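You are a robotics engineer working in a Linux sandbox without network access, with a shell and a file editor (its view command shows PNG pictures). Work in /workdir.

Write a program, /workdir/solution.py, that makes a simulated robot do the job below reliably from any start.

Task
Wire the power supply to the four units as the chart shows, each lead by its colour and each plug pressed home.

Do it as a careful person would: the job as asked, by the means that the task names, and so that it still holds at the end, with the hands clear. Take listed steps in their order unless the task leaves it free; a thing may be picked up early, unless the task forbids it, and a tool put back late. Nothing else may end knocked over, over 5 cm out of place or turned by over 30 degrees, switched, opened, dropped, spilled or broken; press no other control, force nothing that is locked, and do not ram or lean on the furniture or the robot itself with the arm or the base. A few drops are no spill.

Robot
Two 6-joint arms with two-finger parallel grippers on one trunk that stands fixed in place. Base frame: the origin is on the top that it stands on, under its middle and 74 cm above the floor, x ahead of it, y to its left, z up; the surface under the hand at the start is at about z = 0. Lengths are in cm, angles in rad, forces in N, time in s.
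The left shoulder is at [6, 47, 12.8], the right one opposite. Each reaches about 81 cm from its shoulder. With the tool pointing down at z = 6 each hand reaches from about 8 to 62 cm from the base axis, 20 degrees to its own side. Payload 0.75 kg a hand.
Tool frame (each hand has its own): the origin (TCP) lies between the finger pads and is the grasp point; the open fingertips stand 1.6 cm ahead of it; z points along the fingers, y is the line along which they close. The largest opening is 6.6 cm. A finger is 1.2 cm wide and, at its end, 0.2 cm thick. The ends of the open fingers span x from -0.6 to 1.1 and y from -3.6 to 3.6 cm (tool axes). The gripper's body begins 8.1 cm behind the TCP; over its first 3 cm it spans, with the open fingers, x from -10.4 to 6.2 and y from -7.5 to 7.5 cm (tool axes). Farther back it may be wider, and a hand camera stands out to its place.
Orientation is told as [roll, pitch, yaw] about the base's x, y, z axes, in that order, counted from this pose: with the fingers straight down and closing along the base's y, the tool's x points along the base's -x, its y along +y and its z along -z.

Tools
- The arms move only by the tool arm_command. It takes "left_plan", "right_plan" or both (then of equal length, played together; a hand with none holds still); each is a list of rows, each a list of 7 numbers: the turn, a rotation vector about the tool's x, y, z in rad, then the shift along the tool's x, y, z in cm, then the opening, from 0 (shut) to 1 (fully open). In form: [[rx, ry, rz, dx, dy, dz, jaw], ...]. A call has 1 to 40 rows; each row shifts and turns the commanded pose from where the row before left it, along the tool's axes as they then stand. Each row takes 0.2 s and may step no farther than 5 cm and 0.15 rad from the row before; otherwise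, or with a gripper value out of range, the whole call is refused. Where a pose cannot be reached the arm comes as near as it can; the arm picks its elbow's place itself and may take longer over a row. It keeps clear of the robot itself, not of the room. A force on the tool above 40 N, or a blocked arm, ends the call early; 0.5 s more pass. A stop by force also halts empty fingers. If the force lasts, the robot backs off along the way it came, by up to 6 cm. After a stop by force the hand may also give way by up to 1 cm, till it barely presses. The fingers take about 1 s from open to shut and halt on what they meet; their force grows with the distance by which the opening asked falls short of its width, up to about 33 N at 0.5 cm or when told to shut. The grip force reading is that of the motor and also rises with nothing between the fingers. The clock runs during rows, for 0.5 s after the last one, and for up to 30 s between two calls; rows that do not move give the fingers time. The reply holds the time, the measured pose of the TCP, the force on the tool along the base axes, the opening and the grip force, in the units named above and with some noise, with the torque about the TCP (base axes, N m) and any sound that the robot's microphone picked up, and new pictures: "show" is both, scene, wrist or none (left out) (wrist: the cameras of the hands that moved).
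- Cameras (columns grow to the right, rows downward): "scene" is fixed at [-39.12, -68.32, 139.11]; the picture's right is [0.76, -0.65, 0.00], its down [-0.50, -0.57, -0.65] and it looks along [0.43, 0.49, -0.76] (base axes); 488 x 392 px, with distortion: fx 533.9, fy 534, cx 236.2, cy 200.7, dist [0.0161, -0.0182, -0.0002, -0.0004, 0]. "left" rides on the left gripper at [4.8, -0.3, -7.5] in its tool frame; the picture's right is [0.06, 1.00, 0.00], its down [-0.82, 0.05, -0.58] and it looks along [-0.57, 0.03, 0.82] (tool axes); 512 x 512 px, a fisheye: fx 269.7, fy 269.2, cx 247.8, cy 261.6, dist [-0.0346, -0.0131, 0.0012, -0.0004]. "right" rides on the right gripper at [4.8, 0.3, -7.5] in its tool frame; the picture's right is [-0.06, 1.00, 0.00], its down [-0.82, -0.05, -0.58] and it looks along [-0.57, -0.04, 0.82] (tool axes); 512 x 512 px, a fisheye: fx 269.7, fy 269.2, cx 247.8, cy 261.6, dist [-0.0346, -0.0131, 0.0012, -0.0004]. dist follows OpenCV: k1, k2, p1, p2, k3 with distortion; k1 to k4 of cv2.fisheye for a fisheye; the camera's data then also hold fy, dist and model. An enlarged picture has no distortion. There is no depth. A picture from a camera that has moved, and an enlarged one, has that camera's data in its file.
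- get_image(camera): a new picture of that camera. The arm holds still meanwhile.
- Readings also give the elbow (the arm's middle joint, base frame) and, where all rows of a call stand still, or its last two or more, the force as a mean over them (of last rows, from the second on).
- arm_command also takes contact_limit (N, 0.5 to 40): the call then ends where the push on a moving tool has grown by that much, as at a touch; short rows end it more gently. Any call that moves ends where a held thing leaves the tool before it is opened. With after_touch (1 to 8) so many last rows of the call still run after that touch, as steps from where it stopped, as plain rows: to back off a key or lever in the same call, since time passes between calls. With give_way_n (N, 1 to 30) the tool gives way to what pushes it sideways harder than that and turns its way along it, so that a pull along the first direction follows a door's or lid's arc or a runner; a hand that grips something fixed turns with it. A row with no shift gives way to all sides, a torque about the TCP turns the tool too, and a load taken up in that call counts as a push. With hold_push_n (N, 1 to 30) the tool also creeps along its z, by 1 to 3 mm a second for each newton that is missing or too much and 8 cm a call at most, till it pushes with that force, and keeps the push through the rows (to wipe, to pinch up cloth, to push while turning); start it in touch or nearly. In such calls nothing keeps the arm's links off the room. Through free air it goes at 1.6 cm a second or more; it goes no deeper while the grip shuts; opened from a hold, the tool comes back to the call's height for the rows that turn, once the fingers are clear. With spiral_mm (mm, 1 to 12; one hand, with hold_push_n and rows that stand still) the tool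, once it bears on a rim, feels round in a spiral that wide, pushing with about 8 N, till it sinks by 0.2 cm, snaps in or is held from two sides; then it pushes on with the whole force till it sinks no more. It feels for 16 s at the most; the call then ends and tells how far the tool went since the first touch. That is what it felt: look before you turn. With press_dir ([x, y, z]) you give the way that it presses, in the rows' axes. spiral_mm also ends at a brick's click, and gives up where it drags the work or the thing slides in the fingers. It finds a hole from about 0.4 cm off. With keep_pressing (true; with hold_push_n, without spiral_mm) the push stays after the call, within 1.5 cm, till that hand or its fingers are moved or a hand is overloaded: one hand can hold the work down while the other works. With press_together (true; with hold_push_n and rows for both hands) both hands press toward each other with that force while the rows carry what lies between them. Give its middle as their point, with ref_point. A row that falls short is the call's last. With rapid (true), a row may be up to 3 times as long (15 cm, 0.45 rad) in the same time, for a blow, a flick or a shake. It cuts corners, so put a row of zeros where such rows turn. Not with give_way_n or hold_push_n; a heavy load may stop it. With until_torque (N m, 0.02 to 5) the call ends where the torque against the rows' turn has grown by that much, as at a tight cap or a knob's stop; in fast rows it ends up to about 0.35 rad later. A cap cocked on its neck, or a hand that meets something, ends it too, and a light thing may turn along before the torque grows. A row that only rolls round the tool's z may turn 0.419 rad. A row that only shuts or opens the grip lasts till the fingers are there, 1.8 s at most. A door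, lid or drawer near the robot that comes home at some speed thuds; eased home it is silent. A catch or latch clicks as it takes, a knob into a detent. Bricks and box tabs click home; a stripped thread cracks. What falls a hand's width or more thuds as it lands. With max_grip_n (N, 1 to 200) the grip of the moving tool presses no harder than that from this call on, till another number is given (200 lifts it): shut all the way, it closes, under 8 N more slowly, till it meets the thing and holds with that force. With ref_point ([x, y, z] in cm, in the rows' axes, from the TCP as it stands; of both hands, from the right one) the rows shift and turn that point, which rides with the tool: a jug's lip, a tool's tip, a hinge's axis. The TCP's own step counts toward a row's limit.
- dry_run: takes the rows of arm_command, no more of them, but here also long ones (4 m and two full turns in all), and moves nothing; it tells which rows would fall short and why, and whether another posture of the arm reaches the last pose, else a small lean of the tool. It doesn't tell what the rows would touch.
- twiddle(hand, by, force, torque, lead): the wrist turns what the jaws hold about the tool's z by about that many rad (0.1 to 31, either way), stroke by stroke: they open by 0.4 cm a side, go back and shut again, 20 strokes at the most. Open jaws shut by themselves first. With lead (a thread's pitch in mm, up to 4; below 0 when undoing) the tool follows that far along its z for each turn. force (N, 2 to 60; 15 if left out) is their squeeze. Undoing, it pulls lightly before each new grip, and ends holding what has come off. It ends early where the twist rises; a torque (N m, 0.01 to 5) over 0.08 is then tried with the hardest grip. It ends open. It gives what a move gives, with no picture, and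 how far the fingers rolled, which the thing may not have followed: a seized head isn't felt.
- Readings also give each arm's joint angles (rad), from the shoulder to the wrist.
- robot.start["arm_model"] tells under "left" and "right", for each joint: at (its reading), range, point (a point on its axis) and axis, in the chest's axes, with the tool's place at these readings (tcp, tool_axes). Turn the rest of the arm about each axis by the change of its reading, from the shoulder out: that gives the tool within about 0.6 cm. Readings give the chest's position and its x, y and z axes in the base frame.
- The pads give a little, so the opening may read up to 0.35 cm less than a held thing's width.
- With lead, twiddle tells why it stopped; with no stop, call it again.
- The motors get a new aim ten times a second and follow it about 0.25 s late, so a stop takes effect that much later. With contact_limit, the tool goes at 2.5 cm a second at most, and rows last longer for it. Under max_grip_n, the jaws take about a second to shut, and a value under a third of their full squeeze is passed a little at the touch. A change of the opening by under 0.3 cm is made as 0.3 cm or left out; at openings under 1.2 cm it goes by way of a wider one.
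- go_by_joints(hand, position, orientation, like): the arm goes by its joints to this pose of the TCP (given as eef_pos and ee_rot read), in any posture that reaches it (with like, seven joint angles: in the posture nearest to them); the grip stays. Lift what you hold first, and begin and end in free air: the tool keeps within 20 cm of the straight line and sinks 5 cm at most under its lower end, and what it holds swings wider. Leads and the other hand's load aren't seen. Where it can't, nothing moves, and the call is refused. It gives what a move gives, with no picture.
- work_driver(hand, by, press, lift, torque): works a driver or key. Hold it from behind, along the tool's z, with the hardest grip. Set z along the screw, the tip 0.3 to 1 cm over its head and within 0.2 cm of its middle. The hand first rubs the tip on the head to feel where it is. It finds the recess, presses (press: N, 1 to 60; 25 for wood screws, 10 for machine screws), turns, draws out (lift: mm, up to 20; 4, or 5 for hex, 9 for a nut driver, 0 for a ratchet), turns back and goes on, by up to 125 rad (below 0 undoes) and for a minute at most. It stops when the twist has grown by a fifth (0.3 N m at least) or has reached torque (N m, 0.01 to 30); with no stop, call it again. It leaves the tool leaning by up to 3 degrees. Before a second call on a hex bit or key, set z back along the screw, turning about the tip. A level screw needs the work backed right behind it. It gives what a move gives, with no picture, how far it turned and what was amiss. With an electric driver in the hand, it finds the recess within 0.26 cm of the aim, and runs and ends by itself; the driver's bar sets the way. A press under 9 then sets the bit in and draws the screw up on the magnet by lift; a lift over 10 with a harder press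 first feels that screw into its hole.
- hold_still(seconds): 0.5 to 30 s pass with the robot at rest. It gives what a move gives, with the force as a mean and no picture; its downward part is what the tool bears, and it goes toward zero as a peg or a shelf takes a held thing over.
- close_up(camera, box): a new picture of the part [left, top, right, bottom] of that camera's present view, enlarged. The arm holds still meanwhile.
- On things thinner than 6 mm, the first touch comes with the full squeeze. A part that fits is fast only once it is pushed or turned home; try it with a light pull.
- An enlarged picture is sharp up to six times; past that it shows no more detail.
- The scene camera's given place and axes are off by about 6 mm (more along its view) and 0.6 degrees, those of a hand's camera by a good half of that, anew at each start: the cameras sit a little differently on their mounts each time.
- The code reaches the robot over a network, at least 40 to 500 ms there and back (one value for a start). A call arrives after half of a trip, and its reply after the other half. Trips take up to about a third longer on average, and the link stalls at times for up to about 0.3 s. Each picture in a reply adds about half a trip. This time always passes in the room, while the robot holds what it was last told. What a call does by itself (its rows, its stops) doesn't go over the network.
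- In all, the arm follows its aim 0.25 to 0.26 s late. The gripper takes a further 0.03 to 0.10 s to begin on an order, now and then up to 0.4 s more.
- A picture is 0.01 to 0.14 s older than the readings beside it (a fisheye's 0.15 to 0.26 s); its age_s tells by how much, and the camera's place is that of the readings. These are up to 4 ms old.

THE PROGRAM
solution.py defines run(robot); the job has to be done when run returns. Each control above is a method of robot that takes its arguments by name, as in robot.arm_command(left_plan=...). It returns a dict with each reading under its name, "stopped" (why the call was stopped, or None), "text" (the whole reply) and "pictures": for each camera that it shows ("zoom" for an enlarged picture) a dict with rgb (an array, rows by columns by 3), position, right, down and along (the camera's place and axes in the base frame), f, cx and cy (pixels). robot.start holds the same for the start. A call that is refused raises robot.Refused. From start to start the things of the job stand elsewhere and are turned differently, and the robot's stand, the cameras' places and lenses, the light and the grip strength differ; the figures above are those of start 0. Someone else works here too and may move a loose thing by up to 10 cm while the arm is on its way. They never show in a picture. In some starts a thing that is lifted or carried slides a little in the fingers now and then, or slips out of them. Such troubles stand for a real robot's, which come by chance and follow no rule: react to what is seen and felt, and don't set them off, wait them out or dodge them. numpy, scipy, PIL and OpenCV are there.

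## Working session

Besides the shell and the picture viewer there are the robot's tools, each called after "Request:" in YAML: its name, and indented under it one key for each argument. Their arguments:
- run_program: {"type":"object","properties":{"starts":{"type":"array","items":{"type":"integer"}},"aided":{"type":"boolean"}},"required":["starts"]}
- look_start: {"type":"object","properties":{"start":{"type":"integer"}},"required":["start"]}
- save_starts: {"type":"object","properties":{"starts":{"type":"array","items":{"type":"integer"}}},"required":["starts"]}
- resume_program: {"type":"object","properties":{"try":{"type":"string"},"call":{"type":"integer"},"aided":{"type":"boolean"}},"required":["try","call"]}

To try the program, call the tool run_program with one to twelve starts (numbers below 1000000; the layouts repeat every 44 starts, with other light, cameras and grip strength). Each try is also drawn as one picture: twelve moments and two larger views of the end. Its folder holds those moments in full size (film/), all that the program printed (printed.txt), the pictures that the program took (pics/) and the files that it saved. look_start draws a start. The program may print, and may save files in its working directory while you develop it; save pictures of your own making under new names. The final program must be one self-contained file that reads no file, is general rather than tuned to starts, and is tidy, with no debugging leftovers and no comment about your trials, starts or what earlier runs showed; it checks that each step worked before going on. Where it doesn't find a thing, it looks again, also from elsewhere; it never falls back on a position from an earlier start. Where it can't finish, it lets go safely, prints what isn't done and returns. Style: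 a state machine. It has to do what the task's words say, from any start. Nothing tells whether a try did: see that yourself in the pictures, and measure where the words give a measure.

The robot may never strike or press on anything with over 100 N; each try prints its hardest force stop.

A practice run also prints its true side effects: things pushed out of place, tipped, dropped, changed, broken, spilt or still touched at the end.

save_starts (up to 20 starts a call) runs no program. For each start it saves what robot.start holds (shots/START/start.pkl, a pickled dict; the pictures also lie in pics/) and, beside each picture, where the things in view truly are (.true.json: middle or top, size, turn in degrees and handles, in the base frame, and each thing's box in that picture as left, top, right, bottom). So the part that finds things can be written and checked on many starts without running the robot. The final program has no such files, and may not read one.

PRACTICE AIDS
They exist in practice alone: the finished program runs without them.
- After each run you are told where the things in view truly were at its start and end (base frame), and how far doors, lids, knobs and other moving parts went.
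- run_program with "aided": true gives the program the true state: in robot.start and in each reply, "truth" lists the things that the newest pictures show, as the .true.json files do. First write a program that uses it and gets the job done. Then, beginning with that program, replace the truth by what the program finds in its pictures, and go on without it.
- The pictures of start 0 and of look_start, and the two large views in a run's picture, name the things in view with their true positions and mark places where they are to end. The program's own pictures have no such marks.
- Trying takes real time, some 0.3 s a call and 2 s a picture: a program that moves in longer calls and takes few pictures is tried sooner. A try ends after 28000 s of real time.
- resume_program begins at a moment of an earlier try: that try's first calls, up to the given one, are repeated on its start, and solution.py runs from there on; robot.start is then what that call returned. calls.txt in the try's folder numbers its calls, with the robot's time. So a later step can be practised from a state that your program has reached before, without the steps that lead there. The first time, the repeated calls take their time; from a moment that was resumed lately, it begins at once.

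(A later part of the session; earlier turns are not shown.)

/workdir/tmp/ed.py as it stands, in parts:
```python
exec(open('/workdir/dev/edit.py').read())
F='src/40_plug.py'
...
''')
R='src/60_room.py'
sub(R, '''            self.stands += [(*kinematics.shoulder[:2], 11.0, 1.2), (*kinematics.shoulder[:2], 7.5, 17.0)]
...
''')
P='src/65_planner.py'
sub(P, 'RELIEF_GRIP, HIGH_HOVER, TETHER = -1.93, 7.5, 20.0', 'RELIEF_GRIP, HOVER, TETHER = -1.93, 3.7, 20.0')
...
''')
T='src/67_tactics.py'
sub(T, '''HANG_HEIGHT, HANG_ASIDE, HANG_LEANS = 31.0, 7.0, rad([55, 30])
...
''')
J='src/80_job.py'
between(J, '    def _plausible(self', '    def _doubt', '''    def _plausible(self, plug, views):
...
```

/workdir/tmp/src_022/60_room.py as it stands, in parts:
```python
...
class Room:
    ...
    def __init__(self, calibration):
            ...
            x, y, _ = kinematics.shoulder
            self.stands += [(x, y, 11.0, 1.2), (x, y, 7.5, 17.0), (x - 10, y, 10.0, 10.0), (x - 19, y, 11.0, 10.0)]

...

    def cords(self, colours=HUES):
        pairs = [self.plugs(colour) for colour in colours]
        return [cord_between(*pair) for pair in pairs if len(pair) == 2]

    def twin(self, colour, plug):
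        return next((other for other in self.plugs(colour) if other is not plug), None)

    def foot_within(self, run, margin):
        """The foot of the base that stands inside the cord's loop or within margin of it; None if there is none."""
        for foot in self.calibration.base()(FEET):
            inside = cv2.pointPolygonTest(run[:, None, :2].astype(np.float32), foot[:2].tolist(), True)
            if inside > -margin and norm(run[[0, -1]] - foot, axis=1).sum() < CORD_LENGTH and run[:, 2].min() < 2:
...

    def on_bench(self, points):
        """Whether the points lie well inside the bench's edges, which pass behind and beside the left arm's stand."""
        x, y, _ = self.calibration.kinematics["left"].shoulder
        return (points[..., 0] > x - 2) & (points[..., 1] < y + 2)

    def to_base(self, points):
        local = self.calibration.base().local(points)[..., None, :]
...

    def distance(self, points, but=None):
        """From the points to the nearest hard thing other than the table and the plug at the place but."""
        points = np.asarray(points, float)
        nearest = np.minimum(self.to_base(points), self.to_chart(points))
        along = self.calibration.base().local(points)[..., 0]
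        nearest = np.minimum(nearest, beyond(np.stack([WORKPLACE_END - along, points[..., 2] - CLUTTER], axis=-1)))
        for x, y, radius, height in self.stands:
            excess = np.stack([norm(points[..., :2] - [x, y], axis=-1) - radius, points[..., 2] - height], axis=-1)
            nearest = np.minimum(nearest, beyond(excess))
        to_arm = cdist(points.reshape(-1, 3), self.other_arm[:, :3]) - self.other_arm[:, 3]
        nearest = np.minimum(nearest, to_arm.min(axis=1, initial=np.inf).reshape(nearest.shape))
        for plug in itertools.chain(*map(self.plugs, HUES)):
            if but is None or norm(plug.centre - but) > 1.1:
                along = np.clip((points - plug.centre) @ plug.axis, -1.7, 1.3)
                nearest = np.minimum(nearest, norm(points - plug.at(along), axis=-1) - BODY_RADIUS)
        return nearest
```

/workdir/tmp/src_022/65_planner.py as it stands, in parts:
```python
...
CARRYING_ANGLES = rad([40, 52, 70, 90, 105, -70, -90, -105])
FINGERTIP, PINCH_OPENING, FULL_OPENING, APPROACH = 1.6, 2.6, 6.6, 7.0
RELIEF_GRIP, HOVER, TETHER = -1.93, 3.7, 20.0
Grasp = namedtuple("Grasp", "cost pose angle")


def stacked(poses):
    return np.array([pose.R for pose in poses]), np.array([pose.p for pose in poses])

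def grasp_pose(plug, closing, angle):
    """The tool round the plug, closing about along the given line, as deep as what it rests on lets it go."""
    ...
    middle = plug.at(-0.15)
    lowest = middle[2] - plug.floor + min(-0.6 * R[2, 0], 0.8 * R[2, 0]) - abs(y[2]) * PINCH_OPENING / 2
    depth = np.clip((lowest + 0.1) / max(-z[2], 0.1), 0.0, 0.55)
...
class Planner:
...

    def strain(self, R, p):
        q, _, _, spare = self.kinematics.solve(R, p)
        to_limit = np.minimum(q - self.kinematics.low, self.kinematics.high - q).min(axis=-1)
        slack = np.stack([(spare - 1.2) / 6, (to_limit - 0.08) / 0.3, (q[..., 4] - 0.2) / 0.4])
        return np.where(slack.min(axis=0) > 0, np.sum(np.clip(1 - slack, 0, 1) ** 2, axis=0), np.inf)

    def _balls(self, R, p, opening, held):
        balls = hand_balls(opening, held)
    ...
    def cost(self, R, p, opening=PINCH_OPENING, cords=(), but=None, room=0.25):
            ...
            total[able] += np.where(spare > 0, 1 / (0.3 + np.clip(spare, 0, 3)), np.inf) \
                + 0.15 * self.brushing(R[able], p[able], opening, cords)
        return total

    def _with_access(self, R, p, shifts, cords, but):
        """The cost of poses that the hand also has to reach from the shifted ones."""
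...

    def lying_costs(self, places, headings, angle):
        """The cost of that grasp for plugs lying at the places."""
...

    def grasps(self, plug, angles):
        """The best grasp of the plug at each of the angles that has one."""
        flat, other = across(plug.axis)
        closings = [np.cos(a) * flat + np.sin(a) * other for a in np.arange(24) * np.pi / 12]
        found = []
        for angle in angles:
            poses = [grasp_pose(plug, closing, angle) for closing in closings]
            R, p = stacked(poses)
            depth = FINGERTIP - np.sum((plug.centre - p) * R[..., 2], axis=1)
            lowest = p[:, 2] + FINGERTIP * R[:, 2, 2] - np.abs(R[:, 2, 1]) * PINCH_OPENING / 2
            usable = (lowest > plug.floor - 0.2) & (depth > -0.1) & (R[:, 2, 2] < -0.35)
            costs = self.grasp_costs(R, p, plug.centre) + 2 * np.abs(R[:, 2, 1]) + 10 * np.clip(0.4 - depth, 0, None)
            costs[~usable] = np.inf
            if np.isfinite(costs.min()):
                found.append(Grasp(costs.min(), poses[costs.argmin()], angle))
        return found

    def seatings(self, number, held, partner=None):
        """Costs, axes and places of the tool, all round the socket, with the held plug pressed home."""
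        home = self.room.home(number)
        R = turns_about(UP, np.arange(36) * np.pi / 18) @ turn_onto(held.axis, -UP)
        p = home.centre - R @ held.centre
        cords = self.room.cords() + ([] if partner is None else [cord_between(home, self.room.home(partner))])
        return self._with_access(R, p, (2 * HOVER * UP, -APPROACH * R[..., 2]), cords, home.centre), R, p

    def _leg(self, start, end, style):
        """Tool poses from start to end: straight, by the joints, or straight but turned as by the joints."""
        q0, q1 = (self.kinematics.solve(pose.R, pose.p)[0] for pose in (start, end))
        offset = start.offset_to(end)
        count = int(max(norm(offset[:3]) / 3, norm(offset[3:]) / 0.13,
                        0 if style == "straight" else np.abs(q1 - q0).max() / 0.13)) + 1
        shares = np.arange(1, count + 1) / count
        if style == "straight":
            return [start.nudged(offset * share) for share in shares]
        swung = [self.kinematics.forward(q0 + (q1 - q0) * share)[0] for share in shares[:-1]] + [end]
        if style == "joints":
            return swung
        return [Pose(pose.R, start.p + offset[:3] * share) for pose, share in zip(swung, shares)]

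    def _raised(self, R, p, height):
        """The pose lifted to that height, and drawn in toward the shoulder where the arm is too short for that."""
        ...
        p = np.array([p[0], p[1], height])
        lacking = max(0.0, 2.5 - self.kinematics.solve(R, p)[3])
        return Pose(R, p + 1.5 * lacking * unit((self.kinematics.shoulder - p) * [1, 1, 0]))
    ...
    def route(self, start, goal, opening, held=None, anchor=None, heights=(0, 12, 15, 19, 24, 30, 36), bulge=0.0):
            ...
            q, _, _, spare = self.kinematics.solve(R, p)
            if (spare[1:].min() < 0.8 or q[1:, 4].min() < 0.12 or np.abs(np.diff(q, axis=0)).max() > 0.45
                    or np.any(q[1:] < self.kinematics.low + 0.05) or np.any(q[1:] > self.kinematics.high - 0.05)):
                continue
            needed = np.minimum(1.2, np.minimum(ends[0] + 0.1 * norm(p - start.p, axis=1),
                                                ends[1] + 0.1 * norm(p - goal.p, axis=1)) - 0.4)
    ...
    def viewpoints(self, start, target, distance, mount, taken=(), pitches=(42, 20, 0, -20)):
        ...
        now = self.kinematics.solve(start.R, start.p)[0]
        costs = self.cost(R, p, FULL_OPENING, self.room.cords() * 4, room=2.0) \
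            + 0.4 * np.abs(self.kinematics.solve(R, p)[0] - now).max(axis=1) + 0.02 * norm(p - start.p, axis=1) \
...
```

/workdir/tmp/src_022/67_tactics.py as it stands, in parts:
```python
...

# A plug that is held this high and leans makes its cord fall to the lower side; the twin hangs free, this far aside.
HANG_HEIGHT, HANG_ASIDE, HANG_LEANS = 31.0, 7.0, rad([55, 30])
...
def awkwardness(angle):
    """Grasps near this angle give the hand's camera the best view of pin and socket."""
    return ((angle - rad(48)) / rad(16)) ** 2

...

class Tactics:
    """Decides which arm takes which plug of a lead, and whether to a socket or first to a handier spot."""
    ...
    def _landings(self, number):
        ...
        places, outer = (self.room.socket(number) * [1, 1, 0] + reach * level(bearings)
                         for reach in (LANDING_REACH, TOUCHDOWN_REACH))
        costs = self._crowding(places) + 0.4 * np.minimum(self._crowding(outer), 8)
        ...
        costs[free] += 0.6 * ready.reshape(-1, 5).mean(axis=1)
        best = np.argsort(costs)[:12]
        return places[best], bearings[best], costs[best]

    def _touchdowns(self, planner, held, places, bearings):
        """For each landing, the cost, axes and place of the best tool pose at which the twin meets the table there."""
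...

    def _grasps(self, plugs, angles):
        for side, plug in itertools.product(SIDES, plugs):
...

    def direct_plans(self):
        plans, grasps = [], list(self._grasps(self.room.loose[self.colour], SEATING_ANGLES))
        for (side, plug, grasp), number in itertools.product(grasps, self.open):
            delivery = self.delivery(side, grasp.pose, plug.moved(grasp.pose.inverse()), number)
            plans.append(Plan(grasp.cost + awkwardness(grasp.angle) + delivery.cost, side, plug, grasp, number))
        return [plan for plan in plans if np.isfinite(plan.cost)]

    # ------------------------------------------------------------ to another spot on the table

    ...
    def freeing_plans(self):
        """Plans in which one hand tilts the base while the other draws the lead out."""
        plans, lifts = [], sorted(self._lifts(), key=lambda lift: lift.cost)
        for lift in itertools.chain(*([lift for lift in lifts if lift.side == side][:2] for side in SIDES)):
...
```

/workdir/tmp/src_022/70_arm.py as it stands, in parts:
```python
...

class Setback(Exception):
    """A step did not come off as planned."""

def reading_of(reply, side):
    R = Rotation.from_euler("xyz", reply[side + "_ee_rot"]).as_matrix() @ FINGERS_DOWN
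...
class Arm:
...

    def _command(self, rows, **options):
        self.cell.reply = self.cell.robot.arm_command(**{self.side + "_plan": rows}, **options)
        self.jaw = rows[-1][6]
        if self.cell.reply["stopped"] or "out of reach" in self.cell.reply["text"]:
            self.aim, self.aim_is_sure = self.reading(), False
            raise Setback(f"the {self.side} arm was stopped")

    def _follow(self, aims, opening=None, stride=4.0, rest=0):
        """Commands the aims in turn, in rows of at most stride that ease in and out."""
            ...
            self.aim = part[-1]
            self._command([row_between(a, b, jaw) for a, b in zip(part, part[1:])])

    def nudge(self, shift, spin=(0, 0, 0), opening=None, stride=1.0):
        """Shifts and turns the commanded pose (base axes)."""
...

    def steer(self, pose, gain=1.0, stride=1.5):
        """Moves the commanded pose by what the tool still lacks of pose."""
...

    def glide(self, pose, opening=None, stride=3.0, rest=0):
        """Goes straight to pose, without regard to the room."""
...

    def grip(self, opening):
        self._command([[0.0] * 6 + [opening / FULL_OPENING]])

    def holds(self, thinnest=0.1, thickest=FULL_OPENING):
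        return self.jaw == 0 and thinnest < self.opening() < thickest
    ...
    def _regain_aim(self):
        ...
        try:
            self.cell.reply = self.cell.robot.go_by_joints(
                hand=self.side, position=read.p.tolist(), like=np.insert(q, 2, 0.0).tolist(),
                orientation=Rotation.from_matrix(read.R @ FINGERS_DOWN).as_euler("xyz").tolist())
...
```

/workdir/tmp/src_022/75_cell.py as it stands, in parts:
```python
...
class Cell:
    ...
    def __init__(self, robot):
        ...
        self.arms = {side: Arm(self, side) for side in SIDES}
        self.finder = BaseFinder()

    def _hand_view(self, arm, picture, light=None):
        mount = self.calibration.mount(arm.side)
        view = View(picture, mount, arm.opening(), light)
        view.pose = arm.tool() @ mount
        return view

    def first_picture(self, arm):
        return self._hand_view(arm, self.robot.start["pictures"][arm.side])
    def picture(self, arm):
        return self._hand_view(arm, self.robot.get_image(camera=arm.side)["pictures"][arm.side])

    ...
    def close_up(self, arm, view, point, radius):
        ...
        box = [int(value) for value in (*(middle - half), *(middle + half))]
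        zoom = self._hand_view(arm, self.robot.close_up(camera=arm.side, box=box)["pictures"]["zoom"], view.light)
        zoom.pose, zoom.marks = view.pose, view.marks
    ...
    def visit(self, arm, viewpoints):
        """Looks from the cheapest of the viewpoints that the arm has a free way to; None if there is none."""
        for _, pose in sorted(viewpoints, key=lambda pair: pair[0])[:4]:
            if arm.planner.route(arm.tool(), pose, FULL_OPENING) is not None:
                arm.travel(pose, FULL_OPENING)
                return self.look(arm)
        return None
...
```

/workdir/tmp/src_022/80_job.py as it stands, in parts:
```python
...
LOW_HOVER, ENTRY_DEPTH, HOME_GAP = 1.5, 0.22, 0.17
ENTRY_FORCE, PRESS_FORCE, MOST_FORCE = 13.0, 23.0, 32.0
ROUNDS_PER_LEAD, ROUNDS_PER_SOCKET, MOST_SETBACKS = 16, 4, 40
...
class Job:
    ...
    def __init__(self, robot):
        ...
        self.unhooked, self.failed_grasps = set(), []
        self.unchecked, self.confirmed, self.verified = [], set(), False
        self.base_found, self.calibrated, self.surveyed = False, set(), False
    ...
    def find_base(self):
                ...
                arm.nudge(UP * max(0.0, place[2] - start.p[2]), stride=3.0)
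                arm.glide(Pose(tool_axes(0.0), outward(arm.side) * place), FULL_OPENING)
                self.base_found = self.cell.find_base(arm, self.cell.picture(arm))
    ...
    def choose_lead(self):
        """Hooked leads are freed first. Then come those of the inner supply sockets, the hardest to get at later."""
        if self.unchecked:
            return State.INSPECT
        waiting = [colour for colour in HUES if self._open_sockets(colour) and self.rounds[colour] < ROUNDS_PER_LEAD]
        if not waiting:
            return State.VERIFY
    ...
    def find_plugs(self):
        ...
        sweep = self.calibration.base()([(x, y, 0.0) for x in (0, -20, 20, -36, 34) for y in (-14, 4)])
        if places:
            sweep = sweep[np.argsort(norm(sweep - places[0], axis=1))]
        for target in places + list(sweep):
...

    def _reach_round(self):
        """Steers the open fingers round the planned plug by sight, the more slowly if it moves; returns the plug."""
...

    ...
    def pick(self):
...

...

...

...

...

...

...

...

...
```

```bash
cd /workdir && cat > tmp/e1.py <<'EOF'
exec(open('/workdir/dev/edit.py').read())
R='src/60_room.py'
sub(R,'''            self.stands += [(x, y, 11.0, 1.2), (x, y, 7.5, 17.0), (x - 10, y, 10.0, 10.0), (x - 19, y, 11.0, 10.0)]''',
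'''            self.stands += [(x, y, 12.0, 12.0), (x, y, 9.0, 18.0), (x - 10, y, 10.0, 10.0), (x - 19, y, 11.0, 10.0)]''')
between(R,'    def cords(self','    def twin(','''    def cords(self, colours=HUES):
        """The runs that the cords may take; the arch between two seated plugs may have flopped to either side."""
        runs = []
        for colour in colours:
            if len(self.plugs(colour)) == 2:
                run = cord_between(*self.plugs(colour))
                flops = turns_about(unit(run[-1] - run[0]), rad([-70, 0, 70]))
                runs += [run] if self.loose[colour] else list(run[0] + (run[1::2] - run[0]) @ flops)
        return runs

''')
between(R,'    def on_bench(','    def to_base(','''    def on_bench(self, points):
        """Whether the points lie well off the left arm's stand and the bench's edges, which pass behind and beside it."""
        x, y, _ = np.moveaxis(points - self.calibration.kinematics["left"].shoulder, -1, 0)
        return (x > -2) & (y < 2) & (np.hypot(x, y) > 20)

''')
between(R,'    def distance(self',None,'''    def distance(self, points, but=None):
        """From the points to the nearest hard thing other than the table and the plug at the place but.

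        A loose plug rolls aside, so only its core counts."""
        points = np.asarray(points, float)
        nearest = np.minimum(self.to_base(points), self.to_chart(points))
        along = self.calibration.base().local(points)[..., 0]
        nearest = np.minimum(nearest, beyond(np.stack([WORKPLACE_END - along, points[..., 2] - CLUTTER], axis=-1)))
        for x, y, radius, height in self.stands:
            excess = np.stack([norm(points[..., :2] - [x, y], axis=-1) - radius, points[..., 2] - height], axis=-1)
            nearest = np.minimum(nearest, beyond(excess))
        to_arm = cdist(points.reshape(-1, 3), self.other_arm[:, :3]) - self.other_arm[:, 3]
        nearest = np.minimum(nearest, to_arm.min(axis=1, initial=np.inf).reshape(nearest.shape))
        for plug in itertools.chain(*map(self.plugs, HUES)):
            if but is None or norm(plug.centre - but) > 1.1:
                along = np.clip((points - plug.centre) @ plug.axis, -1.7, 1.3)
                radius = BODY_RADIUS if plug.centre[2] > TOP else 0.25
                nearest = np.minimum(nearest, norm(points - plug.at(along), axis=-1) - radius)
        return nearest
''')

P='src/65_planner.py'
sub(P,'''FINGERTIP, PINCH_OPENING, FULL_OPENING, APPROACH = 1.6, 2.6, 6.6, 7.0
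RELIEF_GRIP, HOVER, TETHER = -1.93, 3.7, 20.0
Grasp = namedtuple("Grasp", "cost pose angle")''','''NARROW_OPENING, PINCH_OPENING, FULL_OPENING = 1.9, 2.6, 6.6
FINGERTIP, APPROACH, BACK_OFF, RELIEF_GRIP, HOVER, TETHER = 1.6, 7.0, 4.0, -1.93, 3.7, 20.0
Grasp = namedtuple("Grasp", "cost pose angle opening")''')
sub(P,'def grasp_pose(plug, closing, angle):','def grasp_pose(plug, closing, angle, opening=PINCH_OPENING):')
sub(P,'- abs(y[2]) * PINCH_OPENING / 2','- abs(y[2]) * opening / 2')
sub(P,'(spare - 1.2) / 6, (to_limit - 0.08) / 0.3','(spare - 1.8) / 6, (to_limit - 0.1) / 0.3')
sub(P,'''                + 0.15 * self.brushing(R[able], p[able], opening, cords)''','''                + 0.22 * self.brushing(R[able], p[able], opening, cords)''')
between(P,'    def _with_access(','    def lying_costs(','''    def _with_access(self, R, p, shifts, opening, cords, but):
        """The cost of poses that the hand also has to reach from the shifted ones."""
        costs = self.cost(R, p, opening, cords, but)
        for shift in shifts:
            able = np.isfinite(costs)
            if able.any():
                costs[able] += 0.3 * self.cost(R[able], (p + shift)[able], opening, cords, but)
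        return costs

    def grasp_costs(self, R, p, opening=PINCH_OPENING, but=None):
        return self._with_access(R, p, (-APPROACH * R[..., 2], 5 * UP), opening, self.room.cords(), but)

''')
between(P,'    def grasps(self','    def _leg(','''    def grasps(self, plug, angles):
        """The best grasp of the plug at each of the angles that has one."""
        flat, other = across(plug.axis)
        closings = [np.cos(a) * flat + np.sin(a) * other for a in np.arange(24) * np.pi / 12]

        def best(angle, opening):
            poses = [grasp_pose(plug, closing, angle, opening) for closing in closings]
            R, p = stacked(poses)
            bites = np.array([bite(plug.moved(pose.inverse())) for pose in poses])
            lowest = p[:, 2] + FINGERTIP * R[:, 2, 2] - np.abs(R[:, 2, 1]) * opening / 2
            usable = (lowest > plug.floor - 0.2) & (bites > min(0.3, plug.centre[2])) & (R[:, 2, 2] < -0.35)
            costs = np.where(usable, 2 * np.abs(R[:, 2, 1]) + 10 * np.clip(0.6 - bites, 0, None), np.inf)
            if usable.any():
                costs[usable] += self.grasp_costs(R[usable], p[usable], opening, plug.centre)
            return Grasp(costs.min() + PINCH_OPENING - opening, poses[costs.argmin()], angle, opening)

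        found = [min(best(angle, PINCH_OPENING), best(angle, NARROW_OPENING), key=by_cost) for angle in angles]
        return [grasp for grasp in found if np.isfinite(grasp.cost)]

    def seatings(self, number, held, partner=None):
        """Costs, axes and places of the tool, all round the socket, with the held plug pressed home.

        A plug that stands under the fingers hides the socket from the hand's camera."""
        home = self.room.home(number)
        R = turns_about(UP, np.arange(36) * np.pi / 18) @ turn_onto(held.axis, -UP)
        p = home.centre - R @ held.centre
        cords = self.room.cords() + ([] if partner is None else [cord_between(home, self.room.home(partner))])
        costs = self._with_access(R, p, (2 * HOVER * UP, -APPROACH * R[..., 2]), PINCH_OPENING, cords, home.centre)
        for other in set(self.room.seated) - {number}:
            way = self.room.socket(number) - self.room.socket(other)
            costs += 12 * (norm(way) < 8) * np.clip(1.5 - angle_between(way, cord_side(R)) / rad(15), 0, 1)
        return costs, R, p

    def retreats(self, pose, opening):
        """Shifts that take the open fingers off a plug, the best first: along them, so that no cord stays hooked."""
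        back, inward = -pose.R[:, 2], unit((self.kinematics.shoulder - pose.p) * [1, 1, 0])
        shifts = np.array([BACK_OFF * back + 0.5 * UP, 2 * back + 3 * UP, 4 * UP + inward, 3 * (UP + inward)])
        strains = self.strain(np.array([pose.R] * len(shifts)), pose.p + shifts)
        return shifts[np.argsort(np.isinf(strains), kind="stable")]

    def way_up(self, pose, opening):
        """The shift that lifts the hand out from among the cords, or as far as the arm can."""
        R, p = stacked([self._raised(pose.R, pose.p, pose.p[2] + rise) for rise in np.arange(0.0, 17.0, 2.0)])
        beyond_reach = np.r_[np.isinf(self.strain(R, p))[1:], True]
        return p[np.argmax((self.brushing(R, p, opening, self.room.cords()) < 1) | beyond_reach)] - pose.p

    def sidesteps(self, pose, opening):
        """Free level shifts for a hand that has caught in the cords, those that lead out of them first."""
        shifts = 6 * level(np.arange(8) * np.pi / 4)
        R = np.array([pose.R] * len(shifts))
        costs = sum(self.cost(R, pose.p + share * shifts, opening, self.room.cords(), room=0.0) for share in (0.5, 1))
        return shifts[np.argsort(costs)[:np.isfinite(costs).sum()]]

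''')
sub(P,'''def stacked(poses):''','''def by_cost(option):
    return option[0]


def stacked(poses):''')
between(P,'''            if (spare[1:].min() < 0.8''','''            needed = ''','''            slack = np.c_[(spare - 1.2) / 5, q[:, 4] - 0.12, q - self.kinematics.low - 0.05,
                          self.kinematics.high - 0.05 - q]
            if np.any(slack < np.minimum(slack[0], 0) - 0.01) or np.abs(np.diff(q, axis=0)).max() > 0.45:
                continue
''')
sub(P,'''            cost = 0.1 * len(poses) + 0.06 * np.sum(np.clip(4 - gaps, 0, 4) ** 2) \\
                + 0.25 * self.brushing(R, p, opening, cords).sum()
''','''            sweeps = norm(np.diff(p[:, :2], axis=0), axis=1) + 12 * norm(np.diff(R, axis=0), axis=(1, 2))
            cost = 0.1 * len(poses) + 0.06 * np.sum(np.clip(4 - gaps, 0, 4) ** 2) \\
                + self.brushing(R[1:], p[1:], opening, cords) @ (0.1 + 0.15 * sweeps)
''')
sub(P,'self.room.cords() * 4, room=2.0)','self.room.cords() * 3, room=2.0)')
sub(P,'lacking = max(0.0, 2.5 - self','lacking = max(0.0, 3.0 - self')

T='src/67_tactics.py'
between(T,'# A plug that is held this high','Lift = ','''# A plug that is held this high and leans bends its cord to the lower side; the twin hangs free, this far aside.
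HANG_HEIGHT, HANG_ASIDE = 31.0, 6.5
# The cord keeps that bend, so the plug comes down to its socket in the plane of its lean. The ways of doing so: the
# lean, how far from the socket the twin meets the table, and the cost. The cord then draws the twin in a little.
DESCENTS, LANDING_REACH = np.array([(rad(50), 24.0, 0.0), (rad(30), 24.0, 0.6), (rad(50), 20.5, 1.2)]), 17.0
RELAY_COST, FOOT_LIFT, UNIT_OPENING, UNIT_GRIP_DEPTH = 7.0, 1.8, 6.2, 1.2
Plan = namedtuple("Plan", "cost side plug grasp socket spot lift overhang", defaults=(None, None, None, 0.0))
Delivery = namedtuple("Delivery", "cost seat descent twin", defaults=(None, None))
''')
sub(T,'return ((angle - rad(48)) / rad(16)) ** 2','return ((angle - rad(52)) / rad(14)) ** 2')
sub(T,'''    """Grasps near this angle give the hand's camera the best view of pin and socket."""''','''    """Grasps near this angle keep the hand off the cord and give its camera a good view of pin and socket."""''')
sub(T,'''class Tactics:''','''def descending(held, home, R, bearings, ways, share):
    """The tool's axes and places with that share of each descent still to go; R are its axes with the plug at home."""
    leans, reaches = ways[:, :1], ways[:, 1:2]
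    R = Rotation.from_rotvec(share * leans * np.cross(UP, level(bearings))).as_matrix() @ R
    end = home.centre + (HOVER + 2.5) * UP
    start = end * [1, 1, 0] + (reaches - HANG_ASIDE) * level(bearings) + hanging_length(leans) * UP
    return R, end + share * (start - end) - R @ held.centre


class Tactics:''')
sub(T,'for reach in (LANDING_REACH, TOUCHDOWN_REACH))','for reach in (LANDING_REACH, DESCENTS[0, 1]))')
sub(T,'best = np.argsort(costs)[:12]','best = np.argsort(costs)[:16]')
between(T,'    def _touchdowns(','    def _grasps(','''    def deliveries(self, side, tool, held, number):
        """Tool poses for seating the held plug and, if its twin hangs from it, for coming down; the best first."""
        planner = Planner(self.cleared, self.kinematics[side])
        costs, R, p = self._seatings(planner, number, held)
        if len(self.open) == 1:
            costs += carrying_cost(self.room.socket(self._partner(number)), tool.p, cord_side(tool.R), p, cord_side(R))
        if len(self.open) == 1 or np.isinf(costs.min()):
            return [Delivery(costs[k], Pose(R[k], p[k])) for k in np.argsort(costs) if np.isfinite(costs[k])]
        if number not in self.landings:
            self.landings[number] = self._landings(number)
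        k, j, way = np.indices((len(R), len(self.landings[number][0]), len(DESCENTS))).reshape(3, -1)
        places, bearings, landing_costs = (values[j] for values in self.landings[number])
        skews = np.abs(wrapped(bearings - heading_of(cord_side(R[k]))))
        stages = [descending(held, self.room.home(number), R[k], bearings, DESCENTS[way], share)
                  for share in (1.0, 0.75, 0.5, 0.25, 0.0)]
        stages.insert(0, (stages[0][0], stages[0][1] * [1, 1, 0] + HANG_HEIGHT * UP))
        totals = costs[k] + landing_costs + DESCENTS[way, 2] * (1 + skews) + 0.5 * skews ** 2 + winding_cost(skews)
        likely = np.argsort(totals + 0.15 * sum(planner.strain(*stage) for stage in stages))[:30]
        totals = totals[likely] + 0.15 * sum(planner.cost(axes[likely], at[likely], cords=self.cleared.cords(), room=1.5)
                                             for axes, at in stages)
        return sorted((Delivery(total, Pose(R[k[n]], p[k[n]]), [Pose(axes[n], at[n]) for axes, at in stages],
                                Plug(places[n] + BODY_RADIUS * UP, level(bearings[n])))
                       for n, total in zip(likely, totals) if np.isfinite(total)), key=by_cost)

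''')
between(T,'    def direct_plans(','    # ------------------------------------------------------------ to another','''    def direct_plans(self):
        grasps = self._grasps(self.room.loose[self.colour], SEATING_ANGLES)
        return [Plan(grasp.cost + awkwardness(grasp.angle) + delivery.cost, side, plug, grasp, number)
                for (side, plug, grasp), number in itertools.product(grasps, self.open)
                for delivery in self.deliveries(side, grasp.pose, plug.moved(grasp.pose.inverse()), number)[:1]]

''')
sub(T,'sorted(self._lifts(), key=lambda lift: lift.cost)','sorted(self._lifts(), key=by_cost)')

A='src/70_arm.py'
sub(A,'''def reading_of(''','''class Snag(Setback):
    """A move was ended by the force on the tool."""


def reading_of(''')
between(A,'    def _command(','    def _follow(','''    def _command(self, rows, **options):
        reply = self.cell.reply = self.cell.call("arm_command", **{self.side + "_plan": rows}, **options)
        self.jaw = rows[-1][6]
        if reply["stopped"] or "out of reach" in reply["text"]:
            self.aim, self.aim_is_sure = self.reading(), False
            raise (Snag if reply["stopped"] else Setback)(f"the {self.side} arm was stopped")

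''')
sub(A,'def _follow(self, aims, opening=None, stride=4.0, rest=0):','def _follow(self, aims, opening=None, stride=4.0, rest=0, **options):')
sub(A,'for a, b in zip(part, part[1:])])','for a, b in zip(part, part[1:])], **options)')
between(A,'    def nudge(','    def steer(','''    def nudge(self, shift, spin=(0, 0, 0), stride=1.0, **options):
        """Shifts and turns the commanded pose (base axes)."""
        self._follow([self.aim.nudged(np.r_[shift, spin])], stride=stride, **options)

    def feel(self, shift):
        """Shifts slowly, stopping where something holds the hand back; returns whether it got through."""
        try:
            self.nudge(shift, stride=2.0, contact_limit=SNAG_FORCE)
        except Setback:
            return False
        return True

    def slip_out(self, caught=False):
        """Lifts the empty hand out from among the cords; where it catches in one, it moves aside first."""
        for attempt in range(caught, 6):
            sidesteps = self.planner.sidesteps(self.tool(), self.opening()) if attempt else []
            if len(sidesteps):
                self.feel(sidesteps[(attempt - 1) % len(sidesteps)] + 0.5 * UP)
            rise = self.planner.way_up(self.tool(), self.opening())
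            if norm(rise) < 1 or self.feel(rise):
                return

''')
between(A,'    def glide(','    def grip(','''    def glide(self, poses, opening=None, stride=3.0, rest=0):
        """Goes straight from pose to pose, without regard to the room."""
        self._follow([self._aim_for(pose) for pose in poses], opening, stride, rest)

    def way_to(self, pose, opening=0.0, **limits):
        return self.planner.route(self.tool(), pose, max(opening, self.opening()), self.held, **limits)

    def travel(self, pose, opening=None, stride=4.0, rest=0, way=None, **limits):
        """Goes to pose by a free way."""
        way = way or self.way_to(pose, opening or 0.0, **limits)
        if way is None:
            raise Setback(f"the {self.side} arm has no free way")
        self._regain_aim()
        try:
            self.glide(way, opening, stride, rest)
        except Snag:
            if self.held is None:
                self.slip_out(caught=True)
            raise
        if norm(self.tool().p - pose.p) > 4:
            raise Setback(f"the {self.side} arm fell short")

''')
sub(A,'''            self.cell.reply = self.cell.robot.go_by_joints(
                hand=self.side,''','''            self.cell.reply = self.cell.call(
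                "go_by_joints", hand=self.side,''')
sub(A,'''class Setback(Exception):''','''SNAG_FORCE = 24.0


class Setback(Exception):''')

C='src/75_cell.py'
sub(C,'''        self.finder = BaseFinder()
''','''        self.finder = BaseFinder()
        self.heard = Counter()

    def call(self, control, **arguments):
        """Uses one of the robot's controls, counting the sounds of plugs that snap home or pop out."""
        reply = getattr(self.robot, control)(**arguments)
        self.heard.update(sound for sound in ("snap", "pop") if sound in str(reply.get("heard")))
        return reply
''')
sub(C,'self.robot.get_image(camera=arm.side)','self.call("get_image", camera=arm.side)')
sub(C,'self.robot.close_up(camera=arm.side, box=box)','self.call("close_up", camera=arm.side, box=box)')
between(C,'        for _, pose in sorted(viewpoints','                return self.look(arm)','''        for _, pose in sorted(viewpoints, key=by_cost)[:4]:
            way = arm.way_to(pose, FULL_OPENING)
            if way is not None:
                arm.travel(pose, FULL_OPENING, way=way)
''')
EOF
python tmp/e1.py && python - <<'EOF'
import pickle
first,log=pickle.load(open('/workdir/runs/022_start7/log.pkl','rb'))
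print([(n,r['heard']) for n,kw,r in log if 'heard' in r])
EOF
cat dev/t_tac.py
```

```text
[('arm_command', 'snap'), ('arm_command', 'snap'), ('arm_command', 'snap'), ('arm_command', 'snap'), ('arm_command', 'snap'), ('arm_command', 'thud'), ('arm_command', 'snap'), ('arm_command', 'pop'), ('arm_command', 'thud')]
exec(open('/workdir/dev/t_feas.py').read().split("if __name__")[0])
rng=np.random.default_rng(0)
def desc(p): return f"{p.side[0].upper()} {np.degrees(p.grasp.angle):.0f} c{p.cost:.1f} "+(SOCKET_NAMES[p.socket] if p.socket is not None else f"relay {p.plug.centre[:2].round()}>{p.spot.centre[:2].round()}")
for s in map(int,sys.argv[1:]):
    cell=world(s); room=cell.room; t0=time.time(); print('start',s,cell.calibration.x[24:]); B=cell.calibration.base()
    for c,socks in WIRING.items():
        line=[]
        for k in range(6):
            if all(n in room.seated for n in socks): break
            T=Tactics(room,c,socks); plans=T.direct_plans(); plans+=T.relay_plans() if min([p.cost for p in plans],default=99)>11 else []
            if not plans: line.append('STUCK'); break
            p=min(plans,key=lambda p:(p.socket is None and p.cost>RELAY_COST,p.cost)); o=SIDES[1-SIDES.index(p.side)]; line.append(desc(p))
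            P=Planner(T.cleared.beside(T.kinematics[o],Pose(tool_axes(0.0), outward(o) * [30.0, 44.0, 30.0])),T.kinematics[p.side])
            held=p.plug.moved(p.grasp.pose.inverse()); up=p.grasp.pose.shifted(4*UP)
            if p.socket is None:
                room.loose[c]=[p.spot if x is p.plug else x for x in room.loose[c]]; continue
            d=T.delivery(p.side,p.grasp.pose,held,p.socket)
            if d.touchdown is not None:
                ok=P.route(up,d.touchdown.shifted((HANG_HEIGHT-d.touchdown.p[2])*UP),1.2,held,heights=(HANG_HEIGHT,)) is not None
                w=P.route(d.touchdown.shifted(-6*d.twin.axis-3*UP),d.seat.shifted(HOVER*UP),1.2,held,anchor=d.twin.at(RELIEF_END)); ok2=w is not None
                hd=heading_of(d.twin.axis)+rng.normal()*.4
                room.loose[c]=[Plug(d.twin.centre+[*rng.normal(size=2)*1.2,0],level(hd))]; line[-1]+=f' land{B.local(d.twin.centre)[:2].round()}'+(f' n{len(w)}' if ok and ok2 else f' NOROUTE{ok,ok2}')
            else:
                ok=P.route(up,d.seat.shifted(HOVER*UP),1.2,held,anchor=room.home(sum(socks)-p.socket).at(RELIEF_END)) is not None
                room.loose[c]=[]; line[-1]+='' if ok else ' NOROUTE'
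            room.seated[p.socket]=c
        print('  ',c,' | '.join(line))
    print('   %.0f s'%(time.time()-t0))
```

```bash
cd /workdir && cat > tmp/e2.py <<'EOF'
exec(open('/workdir/dev/edit.py').read())
J='src/80_job.py'
sub(J,'self.unchecked, self.confirmed, self.verified = [], set(), False','self.unchecked, self.snapped, self.confirmed, self.verified = [], set(), set(), False')
sub(J,'ENTRY_FORCE, PRESS_FORCE, MOST_FORCE = 13.0, 23.0, 32.0','TOUCH_FORCE, ENTRY_FORCE, PRESS_FORCE, MOST_FORCE = 10.0, 13.0, 23.0, 32.0')
sub(J,'''the hardest to get at later."""
        if self.unchecked:''','''the hardest to get at later."""
        if self.cell.heard.pop("pop", 0):
            for number in self.room.seated:
                self._doubt(number)
        if self.unchecked:''')
sub(J,'''        if places:
            sweep = sweep[''','''        for number in set(self.wiring[self.colour]) & set(self.room.seated):
            sweep = self.room.socket(number) * [1, 1, 0] + np.vstack([TOP * UP, 15 * level(np.arange(6) * np.pi / 3)])
        if places:
            sweep = sweep[''')
between(J,'    def _reach_round(','    def _take_up(','''    def _adapted(self, grasp, plug):
        """That grasp of the plug as it now lies, at another angle if need be."""
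        for change in rad([0, 6, -6, 12, -12, 20, 30]) * np.sign(grasp.angle):
            pose = grasp_pose(plug, grasp.pose.R[:, 1], grasp.angle + change, grasp.opening)
            if self.arm.planner.allows(pose, grasp.opening, self.plan.plug.centre):
                return grasp._replace(pose=pose, angle=grasp.angle + change)
        raise Setback(f"the {self.colour} plug lies too close to something")

    def _reach_round(self):
        """Steers the open fingers round the planned plug by sight, the more slowly if it moves; returns the plug."""
        arm, plug, grasp = self.arm, self.plan.plug, self.plan.grasp
        gap = APPROACH
        for stage in range(9):
            before, plug = plug, self._sight_loose(plug, enlarged=gap <= 0)
            grasp = self._adapted(grasp, plug)
            off, pressing = grasp.pose.local(arm.tool().p), arm.push() > 2 * TOUCH_FORCE
            slack = 0.3 if stage < 5 and not pressing else 0.45
            enough = (1 - 1.5 * slack) * min(bite(plug.moved(grasp.pose.inverse())), 0.65)
            if gap <= 0 and abs(off[0]) < slack and abs(off[1]) < 0.5 \\
                    and bite(plug.moved(arm.tool().inverse())) > enough \\
                    and norm(grasp.pose.offset_to(arm.tool())[3:]) < 0.4 * slack:
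                return plug
            if pressing:
                raise Setback(f"the fingers meet something beside the {self.colour} plug")
            restless = norm(plug.centre - before.centre) > 0.6 or abs(off[1]) > grasp.opening / 2 - 0.7
            gaps = (3.0,) if stage == 0 else (1.5,) if restless and (stage < 4 or abs(off[1]) > 0.6) \\
                else (1.2, 0.3, 0.0) if gap > 2 else (0.3, 0.0) if gap > 0 else (-0.1,)
            for gap in gaps:
                arm.steer(backed(grasp.pose, gap), 1.0 if gap > 1 else 0.8)
                if arm.push() > 2 * TOUCH_FORCE:
                    break
        raise Setback(f"the {self.colour} plug keeps moving away")

''')
sub(J,'''        arm.travel(backed(self.plan.grasp.pose, APPROACH), PINCH_OPENING)''','''        arm.travel(backed(self.plan.grasp.pose, APPROACH), self.plan.grasp.opening)''')
sub(J,'''        arm.travel(backed(grasp.pose, APPROACH), PINCH_OPENING)
        goal = arm.reckoning(self.cell.look(arm)) @ grasp.pose
        for gap in (3.0, 1.5, 0.3, -0.4):
            arm.steer(backed(goal, gap), 0.9)
''','''        arm.travel(backed(grasp.pose, APPROACH), grasp.opening)
        goal = arm.reckoning(self.cell.look(arm)) @ grasp.pose
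        for gap in (3.0, 1.5, 0.4):
            arm.steer(backed(goal, gap), 0.9)
        arm.bear_down(goal, TOUCH_FORCE, goal.p[2] - 0.1)
''')
sub(J,'helper.glide(self.hold_on_base, stride=0.4)','helper.glide([self.hold_on_base], stride=0.4)')
between(J,'    def _let_go(','    def relay(','')
sub(J,'''        self.room.loose[self.colour].append(spot)
        self._let_go()''','''        self.room.loose[self.colour].append(spot)
        arm.let_go()''')
between(J,'    def carry(','    # ------------------------------------------------------------ seating a plug','''    def carry(self):
        """Takes the plug over its socket. A first plug goes high, and its twin is let down on a chosen spot."""
        arm = self.arm
        for _, self.seat, descent, twin in self.tactics.deliveries(arm.side, arm.tool(), arm.held, self.number)[:12:2]:
            hover = self.seat.shifted(HOVER * UP)
            if descent is not None:
                self.room.loose[self.colour] = []
            way = arm.way_to(hover, anchor=self._anchor()) if descent is None \\
                else arm.way_to(descent[0], heights=(HANG_HEIGHT, HANG_HEIGHT + 7))
            if way is not None:
                break
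        else:
            raise Setback(f"the {self.colour} plug cannot be seated as it is held")
        if descent is None:
            arm.travel(hover, stride=2.5, way=way)
        else:
            self.hints[self.colour].insert(0, twin.centre)
            arm.travel(descent[0], stride=3.0, rest=5, way=way)
            self._check_hold()
            self.room.loose[self.colour] = [twin]
            arm.glide(descent[1:2], stride=1.0)
            arm.glide(descent[2:] + [hover], stride=1.8)
        self._check_hold()
        self.cell.heard.pop("snap", 0)
        return State.INSERT

''')
between(J,'''        if seen.score < 0.78:
            return np.inf''','''        seen = finder.sharpen(seen)
        arm.held''','''        off_pads = norm(seen.at(np.linspace(RELIEF_END, BODY_FRONT, 12)) - to_view(1.1 * UP), axis=1).min()
        if seen.score < 0.78 or off_pads > 1.2:
            return np.inf
''')
sub(J,'''            seat = self._over(self.mouth, -HOME_DEPTH)
            if np.isinf(arm.planner.cost(seat.R[None], seat.p[None], arm.opening(), room=-0.1)[0]):''','''            if not arm.planner.allows(self._over(self.mouth, -HOME_DEPTH), arm.opening()):''')
sub(J,'            if felt[-1] < place[2] - ENTRY_DEPTH:','            if felt[-1] < place[2] - ENTRY_DEPTH or self.cell.heard["snap"]:')
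between(J,'    def press(','    def _sight_seated(','''    def press(self):
        """Pushes the plug down till it snaps home, has come to a stop or slips in the fingers."""
        arm, over, heard = self.arm, self._over(self.mouth, 0.0), self.cell.heard
        home = over.p[2] - HOME_DEPTH
        try:
            arm.bear_down(over, PRESS_FORCE, home - 0.3)
            for sway in ROCKING:
                if heard["snap"] or arm.tool().p[2] < home - 0.3:
                    break
                arm.lean(np.clip(MOST_FORCE - arm.push(), 0, 3.0), np.r_[sway * cord_side(over.R), 0, 0, 0])
        except Setback as setback:
            print(f"PRESS: {setback}")
        arm.relax()
        if not heard["snap"] and np.isfinite(self._take_sight()) and arm.holds_plug() \\
                and arm.plug().tip[2] > self.mouth[2] - ENTRY_DEPTH:
            arm.nudge(3.0 * UP)
            return State.INSERT
        return State.RELEASE

    def release(self):
        """A plug that was not heard to snap home is to be inspected."""
        self.room.seated[self.number] = self.colour
        self._doubt(self.number)
        if self.cell.heard.pop("snap", 0):
            self.unchecked.remove(self.number)
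            self.snapped.add(self.number)
            self.confirmed.add(self.number)
        self.arm.let_go()
        return State.CHOOSE_LEAD

''')
between(J,'''        sightings = (self._sight_seated(view)''','''        elif self.rounds[number] < ROUNDS''','''        gaps = []
        for view in self._views_of(self.room.home(number)):
            plug = self._sight_seated(view) if view.marks else None
            gaps += [] if plug is None else [plug.at(BODY_FRONT)[2] - TOP]
            if gaps and (gaps[-1] < HOME_GAP or number not in self.snapped):
                break
        if not gaps:
            del self.room.seated[number]
            self.snapped.discard(number)
            self.hints[self.colour].insert(0, self.room.socket(number))
        elif gaps[-1] < HOME_GAP and (number in self.snapped or self.rounds[number] > 1):
            self.confirmed.add(number)
''')
sub(J,'''        cost, side, held, self.seat = min(options, key=lambda option: option[0])''','''        cost, side, held, self.seat = min(options, key=by_cost)''')
between(J,'    def verify(','    def _clear_hand(','''    def verify(self):
        """Looks over the finished wiring, and has each plug inspected that does not show where it belongs."""
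        if self.verified:
            return State.FINISH
        self.verified = True
        middle = self.calibration.base()(TOP * UP)
        views = self.cell.look_round(self._nearest_arm(middle), middle, 32.0)
        for number, colour in self.room.seated.items():
            body = self.room.home(number).at(np.array([-0.9, 0.0, 0.9]))
            if not any(np.all(view.sample(view.colour_depth(colour), view.pixels(body), -9) > 0) for view in views):
                self._doubt(number)
        return State.CHOOSE_LEAD

''')
sub(J,'''            self._let_go()

    def recover''','''            arm.let_go()

    def recover''')
sub(J,'arm.glide(Pose(tool_axes(0.0), outward(arm.side) * place), FULL_OPENING)','arm.glide([Pose(tool_axes(0.0), outward(arm.side) * place)], FULL_OPENING)')
sub('src/70_arm.py','''    def holds(self''','''    def let_go(self):
        self.held = None
        self.relax()
        self.grip(PINCH_OPENING)
        try:
            self.nudge(self.planner.retreat(self.tool()), stride=2.0)
        except Setback:
            self.relax()
        self.slip_out()

    def holds(self''')
between('src/65_planner.py','    def retreats(','    def way_up(','''    def retreat(self, pose):
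        """The shift that takes the open fingers off a plug: along them if it can, so that no cord stays hooked."""
        back, inward = -pose.R[:, 2], unit((self.kinematics.shoulder - pose.p) * [1, 1, 0])
        shifts = np.array([BACK_OFF * back + 0.5 * UP, 2 * back + 3 * UP, 4 * UP + inward, 3 * (UP + inward)])
        return shifts[np.argmax(np.isfinite(self.strain(np.array([pose.R] * len(shifts)), pose.p + shifts)))]

''')
sub('src/65_planner.py','''    def _with_access(''','''    def allows(self, pose, opening, but=None):
        """Whether a pose that has come about unplanned will just do."""
        R, p = stacked([pose])
        return self.slack(R, p).min() > 0 and self.clearance(R, p, opening, but=but)[0] > -0.15

    def _with_access(''')
between('src/65_planner.py','    def strain(','    def _balls(','''    def slack(self, R, p):
        """How far the arm is from being stretched, from a joint's end and from a straight wrist; 1 is ample."""
        q, _, _, spare = self.kinematics.solve(R, p)
        to_limit = np.minimum(q - self.kinematics.low, self.kinematics.high - q).min(axis=-1)
        return np.stack([(spare - 1.2) / 6.5, (to_limit - 0.06) / 0.35, (q[..., 4] - 0.15) / 0.45], axis=-1)

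    def strain(self, R, p):
        slack = self.slack(R, p)
        return np.where(slack.min(axis=-1) > 0.1, 1.5 * np.sum(np.clip(1 - slack, 0, 1) ** 2, axis=-1), np.inf)

''')
between('src/65_planner.py','''            q, _, _, spare = self.kinematics.solve(R, p)
            slack = np.c_''','''                continue
            needed''','''            slack, steps = self.slack(R, p), np.diff(self.kinematics.solve(R, p)[0], axis=0)
            if np.any(slack < np.minimum(slack[0], 0) - 0.03) or np.abs(steps).max() > 0.45:
''')
sub('dev/t_tac.py',"d=T.delivery(p.side,p.grasp.pose,held,p.socket)","ds=T.deliveries(p.side,p.grasp.pose,held,p.socket); d=ds[0]; line[-1]+=f' cs{np.degrees(heading_of(cord_side(d.seat.R))):.0f} br{P.brushing(d.seat.R[None],d.seat.p[None],1.2,T.cleared.cords())[0]:.0f}'")
between('dev/t_tac.py',"            if d.touchdown is not None:","                hd=heading","""            if d.descent is not None:
                w=P.route(up,d.descent[0],1.2,held,heights=(HANG_HEIGHT,HANG_HEIGHT+7)); ok=ok2=w is not None
                line[-1]+=f' skew{np.degrees(wrapped(heading_of(d.twin.axis)-heading_of(cord_side(d.seat.R)))):.0f} lean{np.degrees(angle_between(d.descent[0].R@held.axis,-UP)):.0f}'
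""")
EOF
python tmp/e2.py && time python dev/t_tac.py 0 3 6 7 9 10
```

```text
start 0 [32.8  13.7  -1.57]
   yellow L 52 c5.5 HEATER cs-150 br0 skew-50 lean50 land[  4. -20.] n33 | L 64 c6.6 C cs-130 br0
   blue L 64 c5.6 PUMP cs20 br0 skew40 lean50 land[-25.   5.] n21 | L 64 c7.2 B cs-130 br0
   green R 52 c10.4 D cs20 br5 skew-80 lean50 land[25. 14.] n20 | R 58 c7.3 BRUSH cs30 br4
   red L 90 c5.8 relay [15.  0.]>[12. 13.] | L 52 c10.3 LAMP cs-160 br14 skew-30 lean50 land[  0. -21.] n19 | L 64 c4.4 A cs-120 br2
   13 s
start 3 [37.1  12.5  -1.57]
   yellow L 52 c6.9 HEATER cs-130 br0 skew-30 lean50 land[ 16. -20.] n34 | L 90 c6.4 relay [17. -5.]>[19. 17.] | L 52 c3.1 C cs-110 br0
   blue L 52 c6.5 PUMP cs10 br0 skew60 lean50 land[-26.   2.] n18 | L 58 c5.7 B cs-120 br0
   green R 44 c10.5 D cs20 br4 skew-90 lean50 land[26. 11.] n20 | R 64 c9.2 BRUSH cs30 br3
   red L -90 c5.9 relay [19.  8.]>[ 6. 13.] | L 52 c9.9 A cs-120 br4 skew-100 lean50 land[-21.  -8.] n29 | L 58 c4.2 LAMP cs30 br5
   14 s
start 6 [32.58 19.97 -1.5 ]
   yellow L 52 c5.5 HEATER cs-160 br0 skew-40 lean50 land[  3. -19.] n34 | L 64 c6.7 C cs-60 br0
   blue L 52 c6.5 PUMP cs-150 br0 skew-0 lean50 land[ -2. -19.] n34 | L 90 c6.2 relay [13. 21.]>[14. 15.] | L 52 c3.5 B cs-130 br0
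   green L 90 c5.5 relay [20. -2.]>[15. 11.] | L 52 c9.5 BRUSH cs-150 br9 skew-10 lean50 land[  1. -20.] n19 | L 64 c7.7 D cs50 br4
   red R -105 c6.2 relay [38. -3.]>[21. -3.] | R 90 c5.4 relay [21. -3.]>[21. -3.] | R 90 c5.4 relay [21. -3.]>[21. -3.] | R 90 c5.4 relay [21. -3.]>[21. -3.] | R 90 c5.4 relay [21. -3.]>[21. -3.] | R 90 c5.4 relay [21. -3.]>[21. -3.]
   38 s
start 7 [29.46 20.01 -1.55]
   yellow L -90 c6.9 relay [15. 30.]>[ 6. 19.] | L 58 c6.1 HEATER cs-160 br0 skew-50 lean50 land[  1. -18.] n31 | L 64 c6.1 C cs-120 br0
   blue L 52 c5.6 PUMP cs10 br0 skew40 lean50 land[-23.   7.] n17 | L 58 c4.3 B cs-120 br0
   green R 58 c10.7 D cs120 br3 skew100 lean50 land[21. -8.] n30 | L 64 c4.9 BRUSH cs-10 br1
   red R -105 c6.9 relay [36. -1.]>[22. -6.] | R 90 c5.7 relay [22. -6.]>[22. -6.] | R 90 c5.7 relay [22. -6.]>[22. -6.] | R 90 c5.7 relay [22. -6.]>[22. -6.] | R 90 c5.7 relay [22. -6.]>[22. -6.] | R 90 c5.7 relay [22. -6.]>[22. -6.]
   31 s
start 9 [36.31 14.11 -1.64]
   yellow L 52 c7.0 HEATER cs-150 br0 skew-50 lean50 land[  5. -20.] n34 | L 90 c5.8 relay [17. 11.]>[18. 19.] | L 52 c3.0 C cs-120 br0
   blue L 52 c6.1 PUMP cs10 br0 skew40 lean50 land[-24.   6.] n18 | L 58 c5.1 B cs-130 br0
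   green L 58 c10.1 BRUSH cs30 br5 skew50 lean50 land[-20.  -2.] n25 | L -105 c7.6 relay [37. 35.]>[17.  9.] | R 58 c3.9 D cs110 br3
   red R -105 c6.6 relay [37. -8.]>[23. -8.] | R 90 c5.7 relay [23. -8.]>[23. -8.] | R 90 c5.7 relay [23. -8.]>[23. -8.] | R 90 c5.7 relay [23. -8.]>[23. -8.] | R 90 c5.7 relay [23. -8.]>[23. -8.] | R 90 c5.7 relay [23. -8.]>[23. -8.]
   34 s
start 10 [33.9  13.8  -1.57]
   yellow L 52 c5.6 HEATER cs-150 br0 skew-60 lean50 land[  1. -19.] n35 | L 58 c4.5 C cs-120 br0
   blue L 52 c6.2 PUMP cs10 br0 skew40 lean50 land[-23.   7.] n19 | L 52 c3.2 B cs-130 br0
   green R 58 c10.3 D cs120 br3 skew100 lean50 land[21. -8.] n34 | R 64 c8.9 BRUSH cs30 br3
   red R 90 c5.9 relay [16. -2.]>[ 12. -15.] | L 52 c10.4 LAMP cs-160 br14 skew-30 lean50 land[  0. -21.] n44 | L 64 c6.6 A cs-110 br2
   12 s
real	2m22.579s
user	2m22.459s
sys	0m0.140s
```

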